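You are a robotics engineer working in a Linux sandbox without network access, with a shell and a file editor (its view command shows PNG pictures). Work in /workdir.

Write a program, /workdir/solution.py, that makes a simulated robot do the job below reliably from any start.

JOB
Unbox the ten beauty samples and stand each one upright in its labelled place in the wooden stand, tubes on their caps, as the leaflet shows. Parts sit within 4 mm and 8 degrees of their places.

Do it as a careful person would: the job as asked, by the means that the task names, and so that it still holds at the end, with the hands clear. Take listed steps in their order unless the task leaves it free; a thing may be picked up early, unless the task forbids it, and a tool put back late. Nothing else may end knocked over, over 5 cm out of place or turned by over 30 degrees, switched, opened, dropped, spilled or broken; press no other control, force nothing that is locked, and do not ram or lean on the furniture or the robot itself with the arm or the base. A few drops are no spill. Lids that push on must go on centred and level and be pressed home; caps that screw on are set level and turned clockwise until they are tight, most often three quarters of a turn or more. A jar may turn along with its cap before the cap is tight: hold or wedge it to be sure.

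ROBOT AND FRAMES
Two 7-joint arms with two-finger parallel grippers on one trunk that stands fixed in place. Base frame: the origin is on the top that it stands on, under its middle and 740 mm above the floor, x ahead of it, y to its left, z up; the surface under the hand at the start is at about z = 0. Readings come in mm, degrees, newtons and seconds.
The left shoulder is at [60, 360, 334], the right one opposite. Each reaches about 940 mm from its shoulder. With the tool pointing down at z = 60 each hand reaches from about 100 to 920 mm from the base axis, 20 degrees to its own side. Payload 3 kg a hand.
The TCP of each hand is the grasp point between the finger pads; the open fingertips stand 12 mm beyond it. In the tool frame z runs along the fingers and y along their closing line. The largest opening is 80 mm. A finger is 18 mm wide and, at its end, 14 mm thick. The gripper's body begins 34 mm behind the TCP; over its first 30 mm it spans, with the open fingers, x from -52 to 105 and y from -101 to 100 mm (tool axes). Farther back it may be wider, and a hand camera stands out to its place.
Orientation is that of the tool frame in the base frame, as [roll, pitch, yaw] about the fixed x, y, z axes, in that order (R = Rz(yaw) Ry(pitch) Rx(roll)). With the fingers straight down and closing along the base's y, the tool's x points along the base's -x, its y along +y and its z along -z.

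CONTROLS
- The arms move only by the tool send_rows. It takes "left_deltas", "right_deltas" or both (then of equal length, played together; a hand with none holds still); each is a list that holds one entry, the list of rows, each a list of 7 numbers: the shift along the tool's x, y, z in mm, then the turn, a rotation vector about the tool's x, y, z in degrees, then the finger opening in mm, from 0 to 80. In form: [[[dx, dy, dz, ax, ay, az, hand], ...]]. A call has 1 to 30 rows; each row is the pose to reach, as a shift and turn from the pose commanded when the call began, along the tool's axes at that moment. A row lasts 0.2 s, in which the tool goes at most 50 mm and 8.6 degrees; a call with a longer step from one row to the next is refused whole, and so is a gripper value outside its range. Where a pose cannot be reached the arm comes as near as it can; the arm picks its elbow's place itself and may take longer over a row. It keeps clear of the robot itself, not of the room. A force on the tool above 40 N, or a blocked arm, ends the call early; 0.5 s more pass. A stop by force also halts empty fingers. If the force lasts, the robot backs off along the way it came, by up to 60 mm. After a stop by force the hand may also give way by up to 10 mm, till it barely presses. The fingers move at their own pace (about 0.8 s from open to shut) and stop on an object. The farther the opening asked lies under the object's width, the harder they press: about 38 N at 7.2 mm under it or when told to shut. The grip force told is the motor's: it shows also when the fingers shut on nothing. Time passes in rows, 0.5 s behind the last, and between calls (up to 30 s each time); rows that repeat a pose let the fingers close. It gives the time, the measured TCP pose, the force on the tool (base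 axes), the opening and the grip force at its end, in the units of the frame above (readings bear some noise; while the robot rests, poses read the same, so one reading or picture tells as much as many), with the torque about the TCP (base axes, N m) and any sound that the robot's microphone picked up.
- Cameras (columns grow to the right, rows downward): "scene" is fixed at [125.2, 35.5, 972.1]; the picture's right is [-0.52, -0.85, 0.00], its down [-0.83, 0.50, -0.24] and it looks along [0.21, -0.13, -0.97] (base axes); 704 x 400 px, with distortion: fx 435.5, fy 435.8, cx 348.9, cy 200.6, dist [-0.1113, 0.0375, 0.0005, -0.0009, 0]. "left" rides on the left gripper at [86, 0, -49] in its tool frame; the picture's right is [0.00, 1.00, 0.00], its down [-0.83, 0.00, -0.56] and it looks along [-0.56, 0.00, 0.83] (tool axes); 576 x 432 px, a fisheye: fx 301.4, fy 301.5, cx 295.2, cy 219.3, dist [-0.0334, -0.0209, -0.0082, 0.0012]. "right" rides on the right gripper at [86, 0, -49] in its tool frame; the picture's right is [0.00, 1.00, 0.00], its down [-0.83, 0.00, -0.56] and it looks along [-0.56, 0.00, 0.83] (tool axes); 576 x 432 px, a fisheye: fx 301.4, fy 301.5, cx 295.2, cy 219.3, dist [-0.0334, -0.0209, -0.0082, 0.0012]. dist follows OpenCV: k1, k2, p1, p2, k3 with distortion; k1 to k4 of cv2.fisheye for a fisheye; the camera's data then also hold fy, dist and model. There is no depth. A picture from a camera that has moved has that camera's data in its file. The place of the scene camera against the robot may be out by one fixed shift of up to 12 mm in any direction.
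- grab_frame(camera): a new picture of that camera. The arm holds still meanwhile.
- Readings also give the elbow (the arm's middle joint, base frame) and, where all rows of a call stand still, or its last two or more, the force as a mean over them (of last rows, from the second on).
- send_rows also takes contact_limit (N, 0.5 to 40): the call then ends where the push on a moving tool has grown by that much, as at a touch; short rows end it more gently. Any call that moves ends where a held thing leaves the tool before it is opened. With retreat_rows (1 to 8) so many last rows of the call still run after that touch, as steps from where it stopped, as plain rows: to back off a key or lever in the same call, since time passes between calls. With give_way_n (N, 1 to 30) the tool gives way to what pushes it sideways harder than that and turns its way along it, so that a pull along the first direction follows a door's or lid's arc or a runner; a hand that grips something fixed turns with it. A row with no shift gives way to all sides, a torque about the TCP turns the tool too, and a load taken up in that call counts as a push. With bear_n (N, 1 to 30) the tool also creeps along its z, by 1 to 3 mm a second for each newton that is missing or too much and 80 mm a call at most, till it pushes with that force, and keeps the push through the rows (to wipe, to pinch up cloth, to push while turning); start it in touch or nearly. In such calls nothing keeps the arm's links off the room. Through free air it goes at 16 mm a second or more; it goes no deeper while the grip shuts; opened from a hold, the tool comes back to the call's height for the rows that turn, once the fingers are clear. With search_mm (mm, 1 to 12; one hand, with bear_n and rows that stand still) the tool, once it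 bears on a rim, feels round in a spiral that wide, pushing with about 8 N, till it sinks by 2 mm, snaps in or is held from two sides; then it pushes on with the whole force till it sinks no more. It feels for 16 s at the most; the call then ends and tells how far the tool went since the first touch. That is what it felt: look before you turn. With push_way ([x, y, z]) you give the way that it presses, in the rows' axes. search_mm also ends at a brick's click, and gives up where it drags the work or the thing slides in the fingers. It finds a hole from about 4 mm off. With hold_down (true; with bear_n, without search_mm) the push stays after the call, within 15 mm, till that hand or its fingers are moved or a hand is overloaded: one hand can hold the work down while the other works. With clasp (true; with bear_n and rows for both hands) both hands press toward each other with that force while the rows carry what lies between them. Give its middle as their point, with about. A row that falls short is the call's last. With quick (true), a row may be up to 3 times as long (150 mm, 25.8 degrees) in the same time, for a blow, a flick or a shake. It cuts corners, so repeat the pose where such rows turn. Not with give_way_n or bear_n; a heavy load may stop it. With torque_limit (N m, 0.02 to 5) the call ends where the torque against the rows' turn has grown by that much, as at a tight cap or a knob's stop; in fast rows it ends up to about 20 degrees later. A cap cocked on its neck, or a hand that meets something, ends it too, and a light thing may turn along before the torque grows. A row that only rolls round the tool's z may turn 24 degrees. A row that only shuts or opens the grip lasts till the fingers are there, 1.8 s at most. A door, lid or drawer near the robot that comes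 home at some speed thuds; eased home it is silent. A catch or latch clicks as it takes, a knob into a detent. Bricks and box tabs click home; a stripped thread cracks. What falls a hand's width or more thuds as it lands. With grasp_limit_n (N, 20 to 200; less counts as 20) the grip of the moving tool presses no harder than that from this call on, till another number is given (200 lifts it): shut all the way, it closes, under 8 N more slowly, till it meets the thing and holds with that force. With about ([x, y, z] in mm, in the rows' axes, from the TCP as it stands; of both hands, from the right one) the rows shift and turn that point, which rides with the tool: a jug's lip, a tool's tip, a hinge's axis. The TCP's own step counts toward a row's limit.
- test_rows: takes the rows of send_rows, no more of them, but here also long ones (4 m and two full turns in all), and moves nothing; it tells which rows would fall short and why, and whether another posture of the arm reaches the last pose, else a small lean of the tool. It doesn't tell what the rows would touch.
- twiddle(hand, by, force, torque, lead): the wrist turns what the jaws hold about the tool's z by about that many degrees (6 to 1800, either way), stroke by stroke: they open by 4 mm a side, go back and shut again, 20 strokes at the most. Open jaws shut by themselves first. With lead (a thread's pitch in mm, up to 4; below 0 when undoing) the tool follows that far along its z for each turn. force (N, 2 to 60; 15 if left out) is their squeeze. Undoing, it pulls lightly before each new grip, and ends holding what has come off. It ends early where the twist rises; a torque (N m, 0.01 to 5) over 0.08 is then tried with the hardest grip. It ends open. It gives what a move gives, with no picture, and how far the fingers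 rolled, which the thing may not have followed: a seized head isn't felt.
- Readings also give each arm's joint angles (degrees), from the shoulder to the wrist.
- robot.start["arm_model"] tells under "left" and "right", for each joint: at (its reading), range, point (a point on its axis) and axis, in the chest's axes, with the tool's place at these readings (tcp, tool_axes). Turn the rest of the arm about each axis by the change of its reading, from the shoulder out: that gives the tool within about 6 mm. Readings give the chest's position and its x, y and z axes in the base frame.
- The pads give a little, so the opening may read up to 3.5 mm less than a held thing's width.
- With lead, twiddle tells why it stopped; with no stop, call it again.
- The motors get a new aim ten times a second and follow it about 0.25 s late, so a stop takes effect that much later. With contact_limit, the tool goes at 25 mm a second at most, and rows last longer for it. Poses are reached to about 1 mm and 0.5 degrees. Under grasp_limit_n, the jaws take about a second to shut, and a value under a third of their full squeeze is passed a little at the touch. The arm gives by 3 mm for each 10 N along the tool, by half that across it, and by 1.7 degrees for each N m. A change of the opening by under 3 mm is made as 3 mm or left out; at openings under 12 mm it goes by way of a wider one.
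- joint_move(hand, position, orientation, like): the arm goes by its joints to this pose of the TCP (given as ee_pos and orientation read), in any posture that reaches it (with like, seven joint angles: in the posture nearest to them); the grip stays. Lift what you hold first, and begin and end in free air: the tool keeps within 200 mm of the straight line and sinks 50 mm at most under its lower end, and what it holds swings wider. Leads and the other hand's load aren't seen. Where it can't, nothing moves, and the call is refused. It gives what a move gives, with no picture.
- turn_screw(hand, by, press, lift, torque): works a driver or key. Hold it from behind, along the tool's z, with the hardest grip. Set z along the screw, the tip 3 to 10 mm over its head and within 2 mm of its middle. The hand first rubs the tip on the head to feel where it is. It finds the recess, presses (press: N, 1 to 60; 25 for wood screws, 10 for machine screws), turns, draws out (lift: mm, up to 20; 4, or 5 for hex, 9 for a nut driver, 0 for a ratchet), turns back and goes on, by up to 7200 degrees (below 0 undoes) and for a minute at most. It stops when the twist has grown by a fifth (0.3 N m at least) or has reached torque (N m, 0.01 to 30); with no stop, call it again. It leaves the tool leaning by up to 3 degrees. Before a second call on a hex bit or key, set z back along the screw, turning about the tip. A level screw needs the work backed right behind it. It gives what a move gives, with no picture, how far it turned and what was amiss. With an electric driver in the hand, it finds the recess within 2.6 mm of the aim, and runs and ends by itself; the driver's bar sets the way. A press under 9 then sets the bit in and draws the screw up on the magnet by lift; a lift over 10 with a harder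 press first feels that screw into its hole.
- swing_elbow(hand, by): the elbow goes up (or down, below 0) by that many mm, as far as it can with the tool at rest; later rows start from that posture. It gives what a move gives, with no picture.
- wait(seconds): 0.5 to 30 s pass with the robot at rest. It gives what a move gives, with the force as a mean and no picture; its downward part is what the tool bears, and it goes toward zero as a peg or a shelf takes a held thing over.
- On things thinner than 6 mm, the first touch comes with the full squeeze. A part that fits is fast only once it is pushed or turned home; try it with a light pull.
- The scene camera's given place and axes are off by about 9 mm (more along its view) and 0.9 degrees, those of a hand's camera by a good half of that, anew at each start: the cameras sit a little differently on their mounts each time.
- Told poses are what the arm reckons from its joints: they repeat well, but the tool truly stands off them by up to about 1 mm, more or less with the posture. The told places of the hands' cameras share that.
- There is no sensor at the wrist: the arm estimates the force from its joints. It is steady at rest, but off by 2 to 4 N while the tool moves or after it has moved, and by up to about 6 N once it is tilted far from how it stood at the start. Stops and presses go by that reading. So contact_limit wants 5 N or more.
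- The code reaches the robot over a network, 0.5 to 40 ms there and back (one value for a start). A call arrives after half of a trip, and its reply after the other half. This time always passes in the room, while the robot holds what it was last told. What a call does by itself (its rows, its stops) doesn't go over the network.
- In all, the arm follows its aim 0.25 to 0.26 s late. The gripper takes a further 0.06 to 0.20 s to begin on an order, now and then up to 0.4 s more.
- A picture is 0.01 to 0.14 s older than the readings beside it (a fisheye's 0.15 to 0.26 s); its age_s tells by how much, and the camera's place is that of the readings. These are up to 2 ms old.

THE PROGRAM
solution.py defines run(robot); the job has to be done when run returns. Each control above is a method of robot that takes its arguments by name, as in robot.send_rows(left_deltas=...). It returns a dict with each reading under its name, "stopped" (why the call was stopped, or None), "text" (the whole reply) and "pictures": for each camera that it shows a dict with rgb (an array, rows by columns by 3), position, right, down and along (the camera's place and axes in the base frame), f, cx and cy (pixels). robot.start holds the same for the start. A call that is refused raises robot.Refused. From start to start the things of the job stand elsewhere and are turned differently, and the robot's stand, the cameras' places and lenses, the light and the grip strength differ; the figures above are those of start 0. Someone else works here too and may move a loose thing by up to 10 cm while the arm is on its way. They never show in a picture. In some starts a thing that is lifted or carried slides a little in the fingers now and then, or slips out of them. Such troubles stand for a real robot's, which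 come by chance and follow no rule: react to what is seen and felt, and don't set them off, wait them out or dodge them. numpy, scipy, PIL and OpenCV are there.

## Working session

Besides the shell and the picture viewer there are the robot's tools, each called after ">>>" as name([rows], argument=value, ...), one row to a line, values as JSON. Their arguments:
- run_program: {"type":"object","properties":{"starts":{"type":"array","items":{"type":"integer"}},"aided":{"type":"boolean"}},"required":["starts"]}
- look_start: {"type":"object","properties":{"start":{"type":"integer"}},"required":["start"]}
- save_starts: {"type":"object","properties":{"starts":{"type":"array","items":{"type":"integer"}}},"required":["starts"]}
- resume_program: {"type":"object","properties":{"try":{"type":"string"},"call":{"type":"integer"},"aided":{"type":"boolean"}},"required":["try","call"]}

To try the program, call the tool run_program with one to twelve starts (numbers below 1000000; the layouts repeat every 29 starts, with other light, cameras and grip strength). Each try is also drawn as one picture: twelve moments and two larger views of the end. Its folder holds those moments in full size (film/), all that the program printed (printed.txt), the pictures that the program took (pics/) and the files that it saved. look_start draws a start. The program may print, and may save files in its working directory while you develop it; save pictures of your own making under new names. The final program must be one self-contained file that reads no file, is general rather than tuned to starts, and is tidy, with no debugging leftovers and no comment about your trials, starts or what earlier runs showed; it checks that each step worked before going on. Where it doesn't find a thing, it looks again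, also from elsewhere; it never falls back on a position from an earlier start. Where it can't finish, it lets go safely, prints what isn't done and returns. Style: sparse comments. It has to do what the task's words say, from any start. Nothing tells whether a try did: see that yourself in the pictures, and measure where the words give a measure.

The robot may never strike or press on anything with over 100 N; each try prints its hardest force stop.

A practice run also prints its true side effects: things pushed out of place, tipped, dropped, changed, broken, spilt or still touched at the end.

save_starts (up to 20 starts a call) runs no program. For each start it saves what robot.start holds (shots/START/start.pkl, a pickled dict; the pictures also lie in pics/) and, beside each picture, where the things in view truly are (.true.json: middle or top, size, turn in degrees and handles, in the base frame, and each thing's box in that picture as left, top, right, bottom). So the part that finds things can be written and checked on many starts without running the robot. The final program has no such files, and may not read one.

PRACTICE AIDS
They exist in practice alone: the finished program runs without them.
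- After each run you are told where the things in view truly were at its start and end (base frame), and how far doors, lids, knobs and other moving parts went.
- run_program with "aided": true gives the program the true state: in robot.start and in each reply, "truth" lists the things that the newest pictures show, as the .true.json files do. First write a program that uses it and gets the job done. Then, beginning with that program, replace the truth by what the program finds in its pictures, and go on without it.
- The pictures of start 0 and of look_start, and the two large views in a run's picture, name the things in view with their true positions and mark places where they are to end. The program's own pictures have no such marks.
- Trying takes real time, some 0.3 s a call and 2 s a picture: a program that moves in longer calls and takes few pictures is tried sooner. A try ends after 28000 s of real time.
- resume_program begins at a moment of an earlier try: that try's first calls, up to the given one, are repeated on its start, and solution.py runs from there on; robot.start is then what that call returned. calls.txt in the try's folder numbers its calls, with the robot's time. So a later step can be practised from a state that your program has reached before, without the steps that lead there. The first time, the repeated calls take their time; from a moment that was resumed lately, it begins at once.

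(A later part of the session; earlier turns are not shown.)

View /workdir/v/a.png

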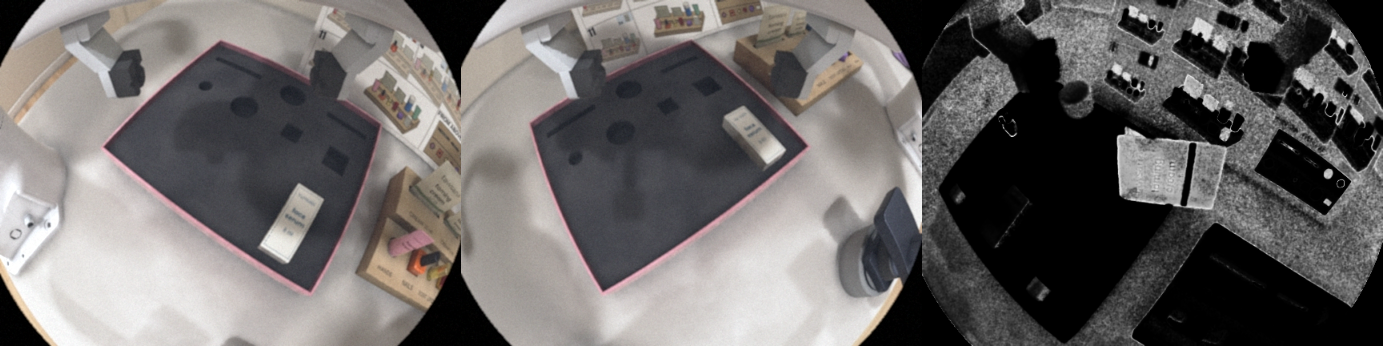

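```bash
cd /workdir; wc -l src/*.py; cat src/a_geometry.py src/b_things.py src/c_arm.py
```

```text
  203 src/a_geometry.py
  140 src/b_things.py
  210 src/c_arm.py
  278 src/d_vision.py
  446 src/e_plan.py
   66 src/f_moves.py
  420 src/g_watch.py
  212 src/h_job.py
 1975 total
"""Stands the ten beauty samples from the box in the wooden stand, in the leaflet's order.

Lengths are in mm, angles in degrees, poses are 4 x 4 matrices in the base frame.
"""
import heapq
import itertools
from collections import Counter, namedtuple
from contextlib import contextmanager, suppress
from functools import cache, cached_property

import cv2
import numpy as np
from scipy.spatial import ConvexHull
from scipy.spatial.transform import Rotation

X, Y, Z = 0, 1, 2
UP = np.array([0.0, 0.0, 1.0])


class Setback(Exception):
    """A step did not work out."""


class Surprise(Exception):
    """A thing is not where it was thought to be."""


# ---------------------------------------------------------------- geometry

def rot(axis, degrees):
    angle = np.radians(np.asarray(degrees, float))
    i, j = (axis + 1) % 3, (axis + 2) % 3
    matrix = np.zeros(angle.shape + (3, 3))
    matrix[..., axis, axis] = 1
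    matrix[..., i, i] = matrix[..., j, j] = np.cos(angle)
    matrix[..., j, i] = np.sin(angle)
    matrix[..., i, j] = -np.sin(angle)
    return matrix


def pose(place=(0, 0, 0), turn=np.eye(3)):
    place, turn = np.asarray(place, float), np.asarray(turn, float)
    frame = np.zeros(np.broadcast_shapes(place.shape[:-1], turn.shape[:-2]) + (4, 4))
    frame[..., :3, :3], frame[..., :3, 3], frame[..., 3, 3] = turn, place, 1
    return frame


def spun(axis, degrees):
    return pose(turn=rot(axis, degrees))


def inverse(frame):
    return np.linalg.inv(frame)


def carry(frame, points):
    return np.asarray(points, float) @ np.swapaxes(frame[..., :3, :3], -1, -2) + frame[..., None, :3, 3]


def times(matrices, vectors):
    return np.einsum('...ij,...j->...i', matrices, np.asarray(vectors, float))


def raised(frame, height):
    return pose(height * UP) @ frame


def levelled(frame):
    return pose(frame[:3, 3] * (1, 1, 0), rot(Z, np.degrees(np.arctan2(frame[Y, X], frame[X, X]))))


def from_step(step):
    """The pose that a shift and a rotation vector stand for."""
    step = np.asarray(step, float)
    return pose(step[..., :3], Rotation.from_rotvec(step[..., 3:], degrees=True).as_matrix())


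def step_between(start, end):
    change = inverse(start) @ end
    return np.r_[change[:3, 3], Rotation.from_matrix(change[:3, :3]).as_rotvec(degrees=True)]


def size(vectors):
    return np.linalg.norm(vectors, axis=-1)


def unit(vectors):
    return vectors / (size(vectors)[..., None] + 1e-12)


def tilt_of(frame):
    return np.degrees(np.arccos(np.clip(frame[2, 2], -1, 1)))


def grid(*axes):
    return np.stack(np.meshgrid(*axes, indexing='ij'), -1).reshape(-1, len(axes)).astype(float)


BEVELS = unit(np.delete(grid(*[(-1, 0, 1)] * 3), 13, 0))


class Hull:
    """A convex solid."""

    def __init__(self, corners, colour=None):
        self.corners, self.colour = np.asarray(corners, float), colour
        hull = ConvexHull(self.corners)
        self.faces, self.face_normals = self.corners[hull.simplices], hull.equations[:, :3]
        self.normals = np.unique(np.vstack([self.face_normals, BEVELS]).round(4), axis=0)
        self.extent = (self.corners @ self.normals.T).max(0)
        low, high = self.corners.min(0), self.corners.max(0)
        self.middle, self.half = (low + high) / 2, (high - low) / 2
        face, side = np.nonzero(hull.neighbors > np.arange(len(hull.neighbors))[:, None])
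        flanks = self.face_normals[np.c_[face, hull.neighbors[face, side]]]
        bent = size(flanks[:, 0] - flanks[:, 1]) > 1e-3
        self.edges = self.faces[face[:, None], (side[:, None] + (1, 2)) % 3][bent]
        self.flanks = flanks[bent]

    def distance(self, points):
        return (points @ self.normals.T - self.extent).max(-1)

    def hides(self, eye, points):
        """Whether the lines of sight from the eye to the points pass through the solid."""
        room = self.extent - 0.2 - self.normals @ eye
        rate = (points - eye) @ self.normals.T + 1e-9
        enter = np.where(rate < 0, room / rate, 0).max(-1)
        return np.maximum(enter, 0) < np.minimum(np.where(rate > 0, room / rate, 1).min(-1), 1)

    def seen_edges(self, eye):
        """(edges, whether each is part of the contour) of the contour and the creases that face the eye."""
        facing = times(self.flanks, eye - self.edges[:, 0]) > 0
        contour = facing[:, 0] != facing[:, 1]
        seen = contour | (facing[:, 0] & (size(self.flanks[:, 0] - self.flanks[:, 1]) > 1))
        return self.edges[seen], contour[seen]

    @cache
    def skin(self, spacing):
        """Points spread over the surface, and the normals there."""
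        points, normals = [self.corners], [unit(self.corners - self.middle)]
        for face, normal in zip(self.faces, self.face_normals):
            shares = np.linspace(0, 1, int(2 * size(face - np.roll(face, 1, 0)).max() / spacing) + 2)
            shares = grid(shares, shares)
            points.append(face[0] + shares[shares.sum(1) < 1.001] @ (face[1:] - face[0]))
            normals.append(np.tile(normal, (len(points[-1]), 1)))
        points, normals = np.vstack(points), np.vstack(normals)
        kept = np.unique(np.round(points / spacing), axis=0, return_index=True)[1]
        return points[kept], normals[kept]


def block(x, y, z, colour=None):
    return Hull(grid(x, y, z), colour)


def circle(sides):
    angles = np.arange(sides) * 2 * np.pi / sides
    return np.c_[np.cos(angles), np.sin(angles)] / np.cos(np.pi / sides) ** 0.67


SQUARE = np.array([(1, 1), (-1, 1), (-1, -1), (1, -1)])
ROUNDED_SQUARE = np.vstack([SQUARE * corner for corner in ((1, 0.72), (0.915, 0.915), (0.72, 1))])


def lofted(colour, shape, *sections):
    """A solid through sections (z, half depth, half width) of the shape."""
    return Hull(np.vstack([np.c_[shape * half, np.full(len(shape), z)] for z, *half in sections]), colour)


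def barrel(colour, low, high, diameter, upper_diameter=None):
    foot, top = diameter / 2, (upper_diameter or diameter) / 2
    return lofted(colour, circle(24), (low, foot, foot), (high, top, top))


def placed(frame, hulls):
    return [(frame, hull) for hull in hulls]


def hidden(eye, points, solids):
    found, sights = np.zeros(len(points), bool), unit(points - eye)
    for frame, hull in solids:
        turn, place = frame[:3, :3], frame[:3, 3]
        toward = turn @ hull.middle + place - eye
        near = np.flatnonzero(~found & (size(np.cross(sights, toward)) < size(hull.half)))
        if len(near):
            found[near] = hull.hides((eye - place) @ turn, (points[near] - place) @ turn)
    return found


def clearance(points, radii, solids, enough=40.0):
    """The least gap between balls and placed solids, counted up to enough."""
    gap = enough
    if solids:
        radii = np.broadcast_to(radii, len(points))
        low, high = points.min(0) - radii.max(), points.max(0) + radii.max()
        for frame, hull in solids:
            turn, place = frame[:3, :3], frame[:3, 3]
            middle, half = turn @ hull.middle + place, abs(turn) @ hull.half + max(gap, 0)
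            if (middle + half > low).all() and (middle - half < high).all():
                near = np.flatnonzero(abs(points[:, Z] - middle[Z]) - radii < half[Z])
                for axis in (X, Y):
                    near = near[abs(points[near, axis] - middle[axis]) - radii[near] < half[axis]]
                if len(near):
                    gap = min(gap, (hull.distance((points[near] - place) @ turn) - radii[near]).min())
    return gap


# ---------------------------------------------------------------- the things
# A thing's frame is at the middle of its foot, with z up and its label facing -x.

Hole = namedtuple('Hole', 'x y top depth width round')
HOLE_DEPTH = 20
FOAM_TOP, POCKET_FLOOR = 24, 4
SACHET_LEAN = pose((1.3, 0, 0), rot(Y, 2.5))
ANY_WAY, BOTH_WAYS, BY_FACES = range(0, 360, 5), (0, 90, 180, 270), (90, 270)


class Thing:
    """symmetry: the turn about z that leaves its shape alone; marks: (colour, edges, directions away from it)."""

    def __init__(self, name, hulls, symmetry=360, marks=()):
        self.name, self.hulls, self.symmetry, self.marks = name, hulls, symmetry, marks
        self.pose = self.last_pose = None
        self.corners = np.vstack([hull.corners for hull in hulls])
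        self.girth = 2 * np.ptp(self.corners, axis=0).sum()
        self.length = self.corners[:, Z].max()
        self.rests = [pose()]
        self.colour = next((hull.colour for hull in hulls if hull.colour not in ('white', 'gold')), 'white')
        self.coloured = [hull for hull in hulls if hull.colour == self.colour]

    def solids(self):
        return [] if self.pose is None else placed(self.pose, self.hulls)

    def middle(self, at):
        return carry(at, [self.length / 2 * UP])[..., 0, :]

    def forget(self):
        if self.pose is not None:
            self.pose, self.last_pose = None, self.pose


class Sample(Thing):
    """packed: its pose in the box; ways, heights: where the fingers can hold it from above."""

    def __init__(self, name, hulls, hole, packed, symmetry, ways, heights):
        super().__init__(name, hulls, symmetry)
        self.hole, self.packed, self.ways, self.heights = hole, packed, ways, heights
        self.skin = np.vstack([hull.skin(4)[0] for hull in hulls])
        self.thin = self.corners[:, X].max() < 5
        self.seat = pose((hole.x, hole.y, hole.top - HOLE_DEPTH)) @ (SACHET_LEAN if self.thin else pose())
        turns = [pose(), spun(Y, max(90, tilt_of(packed)))]
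        if symmetry == 180 and not self.thin:
            turns.append(spun(Y, 90) @ spun(Z, 90))
        if symmetry == 10 or len(hulls) == 1:
            turns.append(spun(Y, 180))
        self.foot_hold = 11 if len(hulls) > 1 and not self.thin else 26
        self.soft = 'carton' in name or self.thin
        self.reversible = len({hull.colour for hull in hulls}) == 1
        self.rests = [raised(turn, -carry(turn, self.corners)[:, Z].min()) for turn in turns]
        self.flips = [end @ spun(Z, turn) for end in (pose(), pose(self.length * UP, rot(X, 180))) for turn in (0, 180)]
        self.printed = np.array([1, 1 if self.thin or hole.round else -1, -1, -1])
        self.ink = 3.0 * self.printed
        self.done = self.tried = False
        self.failures = Counter()

    def twins(self, at):
        """The poses in which it fills the same space."""
        ends = self.flips[:1 + 2 * self.reversible:2]
        return np.array([at @ end @ spun(Z, turn) for end in ends for turn in range(0, 360, self.symmetry)])

    def heading(self):
        """Points on the print that marks its top, and their normal; printed tells which flips of it bear print."""
        if self.hole.round:
            return grid(range(-10, 11, 2), range(-10, 11, 2), [self.length]), UP
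        depth, width, length = self.corners.max(0)
        return grid([-depth], np.linspace(-0.55, 0.55, 20) * width, np.linspace(0.77, 0.88, 6) * length), -np.eye(3)[X]


def sachet(width, thickness, length):
    pillow = [(0.05, 0.15), (0.2, 0.68), (0.35, 0.95), (0.5, 1), (0.65, 0.95), (0.8, 0.68), (0.95, 0.15)]
    return [block((-0.4, 0.4), (-width / 2, width / 2), (0, length), 'cream'),
            lofted('cream', circle(12), *[(z * length, t * thickness / 2, width / 2 - 4) for z, t in pillow])]


def tube(colour, diameter, cap, width, length):
    radius = diameter / 2
    belly = np.array([(cap, radius, radius), (length, 0.5, width / 2)]).T @ (0.68, 0.32) + (0, 0.2, 0.45)
    return [barrel('white', 0.5, cap, diameter),
            lofted(colour, circle(24), (cap, radius, radius), belly, (length, 0.5, width / 2))]


def make_samples():
    def pocket(x, y):
        return pose((x, y, POCKET_FLOOR))

    def lying(x, y, z, tilt):
        return pose((x, y, z), rot(Y, tilt))

    return [
        Sample('large sachet', sachet(75, 8, 100), Hole(45, 98.5, 46, 9.6, 80, False),
               pocket(90, 85), 180, BY_FACES, (88, 92, 96)),
        Sample('small sachet', sachet(60, 6, 80), Hole(45, 12, 46, 8.6, 65, False),
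               pocket(90, -95), 180, BY_FACES, (70, 74, 78)),
        Sample('shampoo can', [barrel('blue', 1, 76, 35.2), barrel('white', 76, 106, 34.6)],
               Hole(46.4, -58.4, 46, 38, 38, True), pocket(88, -8), 10, ANY_WAY, (92, 98)),
        Sample('mask tube', tube('mint', 27.2, 21.5, 41.2, 95), Hole(46.5, -118.7, 46, 30, 30, True),
               lying(-108, 90, 40.5, 99), 180, BOTH_WAYS, (76, 82, 88)),
        Sample('hand cream', tube('pink', 22.2, 20, 33.3, 85), Hole(-30, 123.5, 28, 25, 25, True),
               lying(-104, -88, 38.5, 99), 180, BOTH_WAYS, (68, 74, 80)),
        Sample('nail polish', [lofted('orange', ROUNDED_SQUARE, (0, 14, 14), (34, 14, 14), (36, 13, 13)),
                               barrel('black', 36, 68, 15.2, 13.8)],
               Hole(-30, 71.1, 28, 31, 31, False), pocket(28, -100), 90, ANY_WAY, (58, 62, 66)),
        Sample('scent vial', [barrel('yellow', 0, 44, 17.2), barrel('gold', 44, 64, 16)],
               Hole(-30, 24, 28, 20, 20, True), pocket(30, 100), 10, ANY_WAY, (56, 60, 64)),
        Sample('lipstick', [block((-10, 10), (-10, 10), (0, 28), 'gold'), block((-10, 10), (-10, 10), (28, 70), 'red')],
               Hole(-30, -18.1, 28, 23, 23, False), pocket(28, -35), 90, BOTH_WAYS, (60, 64, 68, 71)),
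        Sample('lip balm', [lofted('purple', circle(24), (0, 16, 16), (1, 17, 17), (36.8, 17, 17), (38, 15.8, 15.8))],
               Hole(-30, -67.4, 28, 37, 37, True), pocket(28, 35), 10, ANY_WAY, (36, 39, 42)),
        Sample('serum carton', [block((-10, 10), (-15.8, 15.8), (0, 75), 'white')], Hole(-30, -122.6, 28, 23, 35, False),
               lying(-100.5, 0, 34, 90), 180, BOTH_WAYS, (62, 67, 72)),
    ]


def rim(hole):
    shape = circle(32) if hole.round else SQUARE
    corners = np.c_[shape * (hole.depth / 2, hole.width / 2) + (hole.x, hole.y), np.full(len(shape), hole.top)]
    edges = np.stack([corners, np.roll(corners, -1, 0)], 1)
    return 'wood', edges, unit(np.cross(UP, edges[:, 1] - edges[:, 0]))


STAND = [block((-75, 0), (-150, 150), (0, 28), 'wood'), block((0, 75), (-150, 150), (0, 46), 'wood')]
BOX_HALF, BOX_TOP = (128, 145), 34
BOX = ([block((-125, 125), (-142, 142), (0, FOAM_TOP), 'dark')]
       + [block((x - 1.5, x + 1.5), (-145, 145), (0, BOX_TOP), 'rose') for x in (-126.5, 126.5)]
       + [block((-128, 128), (y - 1.5, y + 1.5), (0, BOX_TOP), 'rose') for y in (-143.5, 143.5)])
FOAM_SPOTS = grid([-55], (-70, -35, 0, 35, 70), [FOAM_TOP])
LEAFLET = [block((0, 150), (-450, 450), (0, 300))]
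LEAFLET_LEAN = 27
WALL = [block((0, 300), (-1500, 1500), (0, 1500))]
ROOM = placed(pose(), [block((-300, 1500), (-1500, 1500), (-100, 0)),
                       block((-150, 55), (-50, 65), (0, 200)), block((-300, 10), (-30, 45), (200, 700))])
ARM_BASE = barrel(None, 0, 130, 200)
TOPMOST = 135
UNEXPLORED = placed(pose(), [block((100, 800), (-900, 900), (0, TOPMOST))])
FAR_SIDE = placed(pose(), [block((480, 800), (-900, 900), (0, 270)), block((670, 970), (-1500, 1500), (0, 1500))])


# ---------------------------------------------------------------- the arms

DOWN = np.diag([-1.0, 1.0, -1.0])
FINGERTIP = 12
CAMERA_PLACE, CAMERA_DIP = np.array([86.0, 0.0, -49.0]), 55.8
FINGER = np.array([(x, y, z) for x in (-9, 9) for y, z in ((0, 12), (14, 12), (27, -24), (27, -34), (0, -8), (8, -34))])
FINGERS = {side: Hull(FINGER * (1, side, 1)) for side in (-1, 1)}
PALM = [lofted(None, SQUARE, (-34, 21, 102), (-60, 24, 102), (-100, 31, 102)),
        block((-52, -25), (-17, 17), (-78, -37)),
        block((76, 113), (-17, 17), (-78, -38)),
        block((25, 90), (-8, 8), (-105, -65)),
        block((-28, 28), (-98, 98), (-140, -100)),
        lofted(None, circle(12), (-100, 47, 47), (-190, 47, 47))]
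FINGER_SKIN = FINGERS[1].skin(4)[0]
PALM_SKIN = np.vstack([hull.skin(spacing)[0] for hull, spacing in zip(PALM, (9, 8, 9, 14, 22, 22))])
LINK_RADII = np.r_[80, 76, 76, 70, 62, np.full(12, 58), 46, 46, np.full(3, 58)]
FOREARM = np.array([(0, 0, -330), (0, 0, -265), (0, 30, -205), (0, 60, -140), (0, 68, -70), (0, 70, 0), (0, 0, 0)])


def hand_solids(tool, opening):
    return placed(tool, PALM) + [(tool @ pose((0, side * opening / 2, 0)), FINGERS[side]) for side in FINGERS]


def hand_balls(tool, opening):
    finger = FINGER_SKIN + (0, opening / 2, 0)
    points = np.vstack([finger, finger * (1, -1, 1), PALM_SKIN])
    return carry(tool, points), np.r_[np.zeros(2 * len(finger)), np.full(len(PALM_SKIN), 2.0)]


def gaps_to_links(points, links):
    return (size(points[:, None] - links) - LINK_RADII[:len(links)]).min(1)


class Arm:
    UPPER, FORE, WRIST = np.array([82.5, 0, 316]), np.array([-82.5, 0, 384]), np.array([-88.0, 0, 207])

    def __init__(self, robot, name):
        self.robot, self.name = robot, name
        model = robot.start['arm_model'][name]
        self.limits = np.array(model['range'])
        self.shoulder = np.array(model['point'][0]) + robot.start['chest position']
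        self.side = 1 if name == 'left' else -1
        self.signs = np.where(np.arange(7) % 2, 1, -self.side)
        self.read(robot.start)
        self.aim, self.asked = self.tool, min(80.0, self.opening)
        self.held = self.hold = self.grey = None
        self.calibrated = self.gentle = False
        camera = robot.start['pictures'][name]
        axes = Rotation.from_matrix(np.transpose([camera[key] for key in ('right', 'down', 'along')])).as_matrix()
        self.mount = pose(CAMERA_PLACE, self.tool[:3, :3].T @ axes)

    def read(self, reply):
        def value(key):
            return np.array(reply[f'{self.name}_{key}'], float)

        self.tool = pose(value('ee_pos'), Rotation.from_euler('xyz', value('orientation'), degrees=True).as_matrix())
        self.joints, self.force = value('joint angles'), value('force')
        self.opening, self.squeeze = float(value('opening')), float(value('grip_force'))

    def chain(self, joints):
        turns = list(itertools.accumulate(
            (rot(Y if i % 2 else Z, angle) for i, angle in enumerate(joints * self.signs)), np.matmul))
        elbow = self.shoulder + turns[2] @ self.UPPER
        wrist = elbow + turns[3] @ self.FORE
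        return turns, elbow, wrist, pose(wrist + turns[5] @ self.WRIST, turns[6])

    def tool_at(self, joints):
        return self.chain(joints)[3]

    def links(self, joints):
        """Middles of balls that cover the links; the first 12 are the column and the upper arm."""
        turns, elbow, wrist, tool = self.chain(joints)
        return np.vstack([self.shoulder * (1, 1, 0) + (15, 0, 10),
                          np.linspace(self.shoulder * (1, 1, 0.25), self.shoulder, 5),
                          self.shoulder + np.outer((-70, 70), turns[1][:, Y]),
                          self.shoulder + np.outer((75, 145, 215), turns[2][:, Z]),
                          elbow - turns[2] @ (45, 0, 55),
                          elbow + np.outer((-55, 55), turns[3][:, Y]),
                          carry(pose(wrist, turns[4]), FOREARM * (1, -self.side, 1)),
                          carry(tool, [(0, 0, -215)])])

    def margin(self, joints):
        return np.minimum(joints - self.limits[:, 0], self.limits[:, 1] - joints)

    def postures(self, tool):
        """Joint angles that reach the pose, for a range of angles of the last joint."""
        last = np.arange(self.limits[6, 0] + 4, self.limits[6, 1] - 3, 2.5) * self.signs[6]
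        hand = tool[:3, :3] @ rot(Z, -last)
        span = tool[:3, 3] - times(hand, self.WRIST) - self.shoulder
        upper, fore = size(self.UPPER), size(self.FORE)
        straight = np.arcsin(self.UPPER[X] / upper) - np.arcsin(self.FORE[X] / fore)
        found = []
        with np.errstate(invalid='ignore', divide='ignore'):
            bend = np.degrees(straight + np.arccos((size(span) ** 2 - upper ** 2 - fore ** 2) / (2 * upper * fore)))
            in_fore = times(rot(Y, -bend), self.UPPER) + self.FORE
            in_hand = times(np.swapaxes(hand, 1, 2), span)
            for flip in (1, -1):
                nod = (flip * np.arccos(in_fore[:, Z] / np.hypot(in_hand[:, X], in_hand[:, Z]))
                       - np.arctan2(in_hand[:, X], in_hand[:, Z]))
                nod = (np.degrees(nod) + 107) % 360 - 107
                across = times(rot(Y, nod), in_hand) / in_fore[:, :1]
                roll = np.degrees(np.arctan2(-across[:, Y], across[:, X]))
                arm = hand @ rot(Y, -nod) @ rot(Z, -roll) @ rot(Y, -bend)
                for back in (1, -1):
                    first = np.degrees([np.arctan2(back * arm[:, 1, 2], back * arm[:, 0, 2]),
                                        back * np.arccos(np.clip(arm[:, 2, 2], -1, 1)),
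                                        np.arctan2(back * arm[:, 2, 1], -back * arm[:, 2, 0])])
                    found.append(np.c_[first.T, bend, roll, nod, last] * self.signs)
        found = np.vstack(found)
        return found[(self.margin(found).min(-1) > 4) & (abs(found[:, 4]) < 125)]

    def strain(self, joints):
        """How awkward postures are: near a joint's end, stretched out, or with the elbow to the side."""
        tight = np.maximum(0, 1 - self.margin(joints) / (25, 20, 25, 15, 25, 20, 14))
        stretched = np.maximum(0, 1 - (joints[..., 3] - 27) / 35)
        twisted = (joints[..., [0, 2, 4]] / (130, 70, 90)) ** 2
        leant_back = np.maximum(0, -joints[..., 1] - 50) / 15
        return 10 * (tight ** 2).sum(-1) + 10 * stretched ** 2 + twisted.sum(-1) + leant_back ** 2

    def follow(self, tools):
        """(strain, postures) for passing smoothly through the poses, or None."""
        costs = trails = None
        for tool in tools:
            found = self.postures(tool)
            if not len(found):
                return None
            strain = self.strain(found) / len(tools)
            kept = np.argsort(strain)[:60]
            found, strain = found[kept], strain[kept]
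            if trails is None:
                costs, trails = strain, found[:, None]
            else:
                total = costs + (size(found[:, None] - trails[:, -1]) / 45) ** 4
                costs = total.min(1) + strain
                trails = np.concatenate([trails[total.argmin(1)], found[:, None]], 1)
        return costs.min(), trails[costs.argmin()]

    def balls(self, joints, opening, load=None):
        """Balls that cover the hand and its load, given as (sample, hold)."""
        tool = self.tool_at(joints)
        points, radii = hand_balls(tool, opening)
        if load:
            sample, hold = load
            points = np.vstack([points, carry(tool @ inverse(hold), sample.skin[::3])])
            radii = np.r_[radii, np.full(len(points) - len(radii), 2.0)]
        return points, radii

    def load(self):
        return (self.held, self.hold) if self.held else None

    def solids(self):
        return hand_solids(self.tool, self.opening)

    def rows(self, goals, openings=None, **limits):
        """Moves through the poses, one row each; tells whether the last one was reached."""
        openings = openings or [self.asked] * len(goals)
        rows = [[*map(float, step_between(self.aim, goal)), float(opening)] for goal, opening in zip(goals, openings)]
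        reply = self.robot.send_rows(**{f'{self.name}_deltas': [rows]}, **limits)
        self.read(reply)
        self.asked = openings[-1]
        miss = step_between(goals[-1], self.tool)
        reached = not reply['stopped'] and size(miss[:3]) < 4 and size(miss[3:]) < 3
        self.aim = goals[-1] if reached else self.tool
        return reached

    def line(self, start, goal, pace):
        step = step_between(start, goal)
        count = int(np.clip(np.ceil(max(size(step[:3]) / pace, size(step[3:]) / 6)), 1, 24))
        return list(start @ from_step(np.outer(np.arange(1, count + 1) / count, step)))

    def glide(self, goal, pace=30, opening=None, **limits):
        goals = self.line(self.aim, goal, pace) + [goal]
        return self.rows(goals, None if opening is None else [opening] * len(goals), **limits)

    def trimmed(self, goal):
        """The goal, with half of what the motors now leave over taken out."""
        return pose((self.aim[:3, 3] - self.tool[:3, 3]) / 2) @ goal

    def set_fingers(self, opening):
        self.rows([self.aim], [opening])

    def grip(self, gently):
        limit = {} if gently == self.gentle else {'grasp_limit_n': 20 if gently else 200}
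        self.gentle = gently
        self.rows([self.aim], [0], **limit)

    def downward(self):
        return (-UP @ self.aim[:3, :3]).tolist()

    def feel_for_hole(self):
        self.rows([self.aim] * 2, bear_n=6, search_mm=3.5, push_way=self.downward())
        self.aim = self.tool

    def swing(self, joints, splits=3):
        """Goes to the posture by the joints, in shorter pieces where that is refused; tells whether it got there."""
        goal = self.tool_at(joints)
        angles = Rotation.from_matrix(goal[:3, :3]).as_euler('xyz', degrees=True)
        try:
            reply = self.robot.joint_move(hand=self.name, position=goal[:3, 3].tolist(), orientation=angles.tolist(),
                                          like=joints.tolist())
        except self.robot.Refused:
            if abs(joints - self.joints).max() < 15:
                return self.glide(goal)
            return splits > 0 and self.swing((self.joints + joints) / 2, splits - 1) and self.swing(joints, splits - 1)
        self.read(reply)
        reached = not reply['stopped'] and size(self.tool[:3, 3] - goal[:3, 3]) < 6
        self.aim = goal if reached else self.tool
        return reached
```

```bash
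cd /workdir; cat src/d_vision.py
```

```text
# ---------------------------------------------------------------- fitting shapes to pictures

Outline = namedtuple('Outline', 'points along outward contour colours')
Patch = namedtuple('Patch', 'points colours')
Match = namedtuple('Match', 'steps edges colour spill seen pose', defaults=(None,))
DIRECTIONS = 8

# A tint is (log red/green, log blue/green); light is the log of the brightness against the table's.
Colour = namedtuple('Colour', 'pale full tolerance darkest brightest')
COLOURS = {
    'cream': Colour((0.02, -0.06), (0.05, -0.13), 0.045, -1.1, 0.3),
    'blue': Colour((-0.13, 0.19), (-0.45, 0.42), 0.08, -2, 0.3),
    'pink': Colour((0.24, 0.03), (0.3, 0.12), 0.08, -1.3, 0.5),
    'rose': Colour((0.14, 0.06), (0.3, 0.07), 0.07, -1.3, 0.5),
    'orange': Colour((0.28, -0.06), (0.62, -0.3), 0.11, -1.5, 0.4),
    'red': Colour((0.38, 0.08), (1.0, 0.2), 0.12, -2, 0.2),
    'gold': Colour((0.07, -0.11), (0.22, -0.4), 0.09, -1.5, 0.8),
    'yellow': Colour((0.08, -0.19), (0.12, -0.45), 0.07, -1.3, 0.5),
    'mint': Colour((-0.14, -0.09), (-0.27, -0.1), 0.07, -1.2, 0.5),
    'purple': Colour((0.09, 0.24), (0.19, 0.46), 0.07, -1.6, 0.3),
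    'wood': Colour((0.08, -0.1), (0.13, -0.18), 0.05, -1.1, 0.2),
    'white': Colour((0, 0), (0, 0.02), 0.07, -0.9, 2),
    'bright': Colour((0, 0), (0, 0.02), 0.08, 0.35, 2),
    'dark': Colour((-0.02, 0.08), (-0.04, 0.12), 0.06, -2, -0.5),
    'black': Colour((0, 0.04), (0, 0.1), 0.09, -3, -0.6),
}


def spread_along(edges, spacing):
    """Points at even spacing on a set of edges, and the edge that each lies on."""
    ends = np.cumsum(size(edges[:, 1] - edges[:, 0]))
    at = np.arange(spacing / 2, ends[-1], spacing)
    index = np.searchsorted(ends, at)
    return edges[index, 1] - unit(edges[index, 1] - edges[index, 0]) * (ends[index] - at)[:, None], index


def outline_of(thing, eye, spacing):
    """The thing's edges as seen from the eye, all in its own frame; outward leads away from the named colour."""
    parts = []
    for hull in thing.hulls:
        edges, contour = hull.seen_edges(eye)
        points, index = spread_along(edges, spacing)
        along = unit(edges[index, 1] - edges[index, 0])
        outward = unit(np.cross(along, points - eye))
        outward *= np.sign((outward * (points - hull.middle)).sum(1))[:, None]
        parts.append((points, along, outward, contour[index], np.full(len(points), hull.colour)))
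    for colour, edges, outward in thing.marks:
        points, index = spread_along(edges, spacing / 2)
        parts.append((points, unit(edges[index, 1] - edges[index, 0]), outward[index],
                      np.ones(len(points), bool), np.full(len(points), colour)))
    return Outline(*map(np.concatenate, zip(*parts)))


def mean(values):
    return values.sum(-1) / max(values.shape[-1], 1)


def chosen(record, kept):
    return type(record)(*(field[kept] for field in record))


def tint_and_light(image):
    logs = np.log(image + 6)
    return logs[..., ::2] - logs[..., 1:2], logs.mean(-1)


def grey_of(image):
    """The tint and light of the bright grey parts of a picture of the table."""
    tint, light = tint_and_light(image[20:300:3, 60:-60:3])
    bright = tint[light > np.percentile(light, 60)]
    warmth = bright[:, 0] - bright[:, 1]
    return np.median(bright[warmth <= np.percentile(warmth, 40)], 0), np.percentile(light, 80)


class View:
    """A picture of a hand's camera, with the things that stood in front of others when it was taken."""

    def __init__(self, arm, picture, blockers):
        self.arm, self.tool, self.opening, self.blockers = arm, arm.tool, arm.opening, blockers
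        self.focal, self.centre = np.array([picture['f'], picture['fy']]), np.array([picture['cx'], picture['cy']])
        self.warp = np.r_[picture['dist'][::-1], 1]
        self.image = cv2.GaussianBlur(picture['rgb'].astype(np.float32), (0, 0), 0.7)
        self.last_pixel = np.array(self.image.shape[1::-1]) - 1
        arm.grey = arm.grey or grey_of(self.image)
        self.tint, self.light = (found - grey for found, grey in zip(tint_and_light(self.image), arm.grey))
        self.shares = {}

    @property
    def camera(self):
        return self.tool @ self.arm.mount

    def project(self, points):
        """Pixels of points in the camera's frame."""
        aside = np.hypot(points[..., X], points[..., Y]) + 1e-6
        angle = np.minimum(np.arctan2(aside, points[..., Z]), 1.3)
        return points[..., :2] * (angle * np.polyval(self.warp, angle ** 2) / aside)[..., None] * self.focal + self.centre

    def shows(self, pixels, border=5):
        return ((pixels > border) & (pixels < self.last_pixel - border)).all(-1) & (size(pixels - self.centre) < 288 - border)

    def index(self, pixels):
        whole = np.clip(pixels + 0.5, 0, self.last_pixel).astype(int)
        return whole[..., 1], whole[..., 0]

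    def sample(self, image, pixels):
        return cv2.remap(image, pixels.astype(np.float32), None, cv2.INTER_CUBIC)

    @cached_property
    def mixed(self):
        """Brightness and two colour differences, weighted so that shadows count for less than colours."""
        return self.image @ np.float32([[0.33, 0.9, 0.45], [0.33, -0.9, 0.45], [0.33, 0, -0.9]])

    @cached_property
    def grain(self):
        return np.median(size(self.mixed - cv2.GaussianBlur(self.mixed, (0, 0), 1.5))[60:300, 100:-100])

    @cached_property
    def fine_detail(self):
        return abs(cv2.GaussianBlur(self.light, (0, 0), 0.8) - cv2.GaussianBlur(self.light, (0, 0), 2.5))

    def firmness(self, slope, brightness):
        """0 to 1: how far a slope stands out from the grain and from soft shading."""
        return slope ** 2 / (slope ** 2 + (0.9 * self.grain + 0.012 * brightness) ** 2 + 0.1)

    @cached_property
    def edge_distances(self):
        """For each direction, the distance of every pixel from the nearest edge across that direction."""
        smooth = cv2.GaussianBlur(self.mixed, (0, 0), 0.8)
        slopes = np.stack([cv2.Sobel(smooth, -1, *order, scale=1 / 8) for order in ((1, 0), (0, 1))], -1)
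        slope = np.take_along_axis(slopes, size(slopes).argmax(2)[..., None, None], 2)[:, :, 0]
        scaled = (slope * 40 / (0.5 * self.grain + 0.012 * smooth[..., :1] + 0.25)).clip(-9000, 9000).astype(np.int16)
        edges = cv2.Canny(scaled[..., 0].copy(), scaled[..., 1].copy(), 35, 70, L2gradient=True) > 0
        direction = np.arctan2(slope[..., 1], slope[..., 0]) / np.pi * DIRECTIONS
        return np.array([cv2.distanceTransform(np.uint8(~edges | (abs((direction - k + 4) % DIRECTIONS - 4) > 1)), cv2.DIST_L2, 3)
                         for k in range(DIRECTIONS)])

    def likeness(self, colours, pixels):
        """0 to 1: how well the pixels (last axis: one for each of the colours) show them."""
        found = np.zeros(pixels.shape[:-1], np.float32)
        for colour in set(colours):
            found[..., colours == colour] = self.share(colour)[self.index(pixels[..., colours == colour, :])]
        return found

    def share(self, name):
        if name not in self.shares:
            colour = COLOURS[name]
            way = np.subtract(colour.full, colour.pale, dtype=np.float32)
            tint = self.tint - np.float32(colour.pale)
            off = size(tint - (tint @ way / (way @ way)).clip(0, 1)[..., None] * way) / colour.tolerance
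            beyond = (self.light - self.light.clip(colour.darkest, colour.brightest)) / 0.2
            self.shares[name] = np.exp(-off ** 2 - beyond ** 2).astype(np.float16)
        return self.shares[name]


class Sighting:
    """A thing in a view; frame(steps) gives its pose in the camera's frame for the unknown steps."""

    def __init__(self, view, thing, frame, scenery):
        self.view, self.thing, self.frame = view, thing, frame
        self.blockers = [(at, hull) for at, hull in view.blockers + scenery if hull not in thing.hulls]

    def pixels(self, points, steps):
        return self.view.project(carry(self.frame(steps), points))

    def visible(self, points, steps):
        frame = self.frame(steps)
        kept = self.view.shows(self.pixels(points, steps)) & ~hidden(inverse(frame)[:3, 3], points, placed(pose(), self.thing.hulls))
        camera = self.view.camera
        kept[kept] = ~hidden(camera[:3, 3], carry(camera @ frame, points[kept]), self.blockers)
        return kept

    def outline(self, steps, count):
        """About that many points of the visible outline, and the picture's directions across it."""
        eye = inverse(self.frame(steps))[:3, 3]
        outline = outline_of(self.thing, eye, max(self.thing.girth / count, size(eye) / 200))
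        outline = chosen(outline, self.visible(outline.points, steps))
        here, along, outward = (self.pixels(outline.points + 0.1 * shift, steps) for shift in (0, outline.along, outline.outward))
        across = unit((along - here)[:, ::-1] * (1, -1))
        return outline, across * np.sign((across * (outward - here)).sum(1))[:, None]

    def patches(self, steps, count):
        """Points well inside the thing's parts, and points just outside them, with the parts' colours."""
        eye = inverse(self.frame(steps))[:3, 3]
        inner = []
        for hull in self.thing.hulls:
            points, normals = hull.skin(self.thing.girth / 70)
            kept = (normals * unit(eye - points)).sum(1) > 0.15
            inner.append((points[kept], np.full(kept.sum(), hull.colour)))
        inner = Patch(*map(np.concatenate, zip(*inner)))
        inner = chosen(inner, self.visible(inner.points, steps))
        outline = self.outline(steps, count)[0]
        outer = Patch(outline.points + outline.outward * self.thing.girth / 90, outline.colours)
        clear = ~hidden(eye, eye + 2 * (outer.points - eye), placed(pose(), self.thing.hulls))
        return chosen(inner, slice(None, None, len(inner.points) // count + 1)), chosen(outer, clear & outline.contour)

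    def rough_scores(self, steps, trials, slack):
        """How well the picture bears out each of the trials near steps, and the weight of that."""
        outline, across = self.outline(steps, 70)
        inner, outer = self.patches(steps, 50)
        if len(across) < 6 or len(inner.points) < 3:
            return 0, 0
        frames = self.frame(trials)
        edge, inside, outside = (self.view.project(carry(frames, part.points)) for part in (outline, inner, outer))
        direction = np.round(np.arctan2(across[:, 1], across[:, 0]) / np.pi * DIRECTIONS).astype(int) % DIRECTIONS
        near = np.exp(-(self.view.edge_distances[(direction, *self.view.index(edge))] / slack) ** 2)
        colour = (self.view.likeness(inner.colours, inside) * self.view.shows(inside)).mean(1)
        spill = mean(self.view.likeness(outer.colours, outside))
        return np.average(near, 1, 0.4 + 0.6 * outline.contour) + colour * (1 - 0.7 * spill), len(across)

    def edges_across(self, steps, reach):
        """For points of the outline: pixels moved per unknown, and the offsets and weights of the edges nearby."""
        outline, across = self.outline(steps, 240)
        if len(across) < 4:
            return np.zeros((0, len(steps))), np.zeros((0, 3)), np.zeros((0, 3)), outline
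        here = self.pixels(outline.points, steps)
        moved = self.pixels(outline.points, steps + 0.01 * np.eye(len(steps)))
        rates = ((moved - here) * across).sum(-1).T / 0.01
        offsets = np.arange(-reach - 3, reach + 3.1, 0.5)
        line = here[:, None] + offsets[:, None] * across[:, None]
        beside = across[:, None, ::-1] * (1, -1)
        profile = sum(self.view.sample(self.view.mixed, line + shift * beside) for shift in (-1.5, 0, 1.5)) / 3
        slope = size(profile[:, 6:-4] - profile[:, 4:-6])
        before, peak, after = slope[:, :-2], slope[:, 1:-1], slope[:, 2:]
        offsets = offsets[6:-6] + 0.25 * ((after - before) / (2 * peak - before - after + 1e-6)).clip(-1, 1)
        weights = (peak >= before) * (peak > after) * self.view.firmness(peak, profile[:, 6:-6, 0])
        weights *= (peak / (peak.max(1, keepdims=True) + 1e-6)) ** 0.3
        # Print makes thin lines; a true edge parts two areas, with the thing's colour on the inner side.
        weights *= (size(profile[:, 12:] - profile[:, :-12]) / (2 * peak + 1e-6)).clip(0.25, 1)
        weights *= 0.4 + 0.6 * self.view.likeness(outline.colours, line[:, 1:-11].swapaxes(0, 1)).T
        best = np.argsort(-weights, 1)[:, :3]
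        return rates, np.take_along_axis(offsets, best, 1), np.take_along_axis(weights, best, 1), outline


class Fit:
    """Finds the steps that bring the sightings onto their pictures; spread is how far off each may be."""

    def __init__(self, sightings, spread):
        self.sightings, self.spread = sightings, np.asarray(spread, float) + 1e-3
        self.random = np.random.default_rng(0)

    def rough(self, start, scatter=None, rounds=4, count=300):
        """(score, steps) by ever narrower random trials."""
        steps, shape = np.array(start, float), np.diag(self.spread if scatter is None else scatter)
        for slack in np.geomspace(6, 2, rounds):
            trials = steps + np.r_[np.zeros((1, len(steps))), self.random.normal(size=(count, len(steps)))] @ shape
            scores, weights = zip(*(sighting.rough_scores(steps, trials, slack) for sighting in self.sightings))
            if not sum(weights):
                return 0, steps
            scores = sum(score * weight for score, weight in zip(scores, weights)) / sum(weights)
            scores = scores - 0.02 * np.log1p(size(trials / self.spread) ** 2)
            order = np.argsort(-scores)[:count // 20]
            steps = trials[order[0]]
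            shape = np.linalg.cholesky(np.cov(trials[order].T) + 0.1 * shape.T @ shape + 1e-9 * np.eye(len(steps))).T
        return scores[order[0]], steps

    def fine(self, steps, reaches=(4, 3, 2.5)):
        """Settles the outlines on the edges nearby."""
        for reach in reaches:
            found = [sighting.edges_across(steps, reach) for sighting in self.sightings]
            rates, offsets, weights = (np.concatenate(parts) for parts in list(zip(*found))[:3])
            contour = np.concatenate([part[3].contour[:len(part[0])] for part in found])
            change = np.zeros(len(steps))
            for slack in np.geomspace(reach / 1.7, reach / 4, 8):
                misses = offsets - (rates @ change)[:, None]
                pulls = weights * np.exp(-0.5 * (misses / slack) ** 2)
                shares = pulls / (pulls.sum(1, keepdims=True) + 0.15) * (0.5 + 0.5 * contour)[:, None] * 0.25 / slack ** 2
                prior = 1 / self.spread ** 2
                information = rates.T * shares.sum(1) @ rates + np.diag(prior)
                change += np.linalg.solve(information, rates.T @ (shares * misses).sum(1) - prior * (steps + change))
            steps = steps + change
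        self.covariance = np.linalg.inv(information)
        near = (weights * np.exp(-0.5 * misses ** 2)).max(1, initial=0)[contour]
        likeness = [[sighting.view.likeness(patch.colours, sighting.pixels(patch.points, steps))
                     for patch in sighting.patches(steps, 80)] for sighting in self.sightings]
        colour, spill = (mean(np.concatenate(part)) for part in zip(*likeness))
        return Match(steps, mean(np.minimum(near * 2, 1)), colour, spill, len(near))
```

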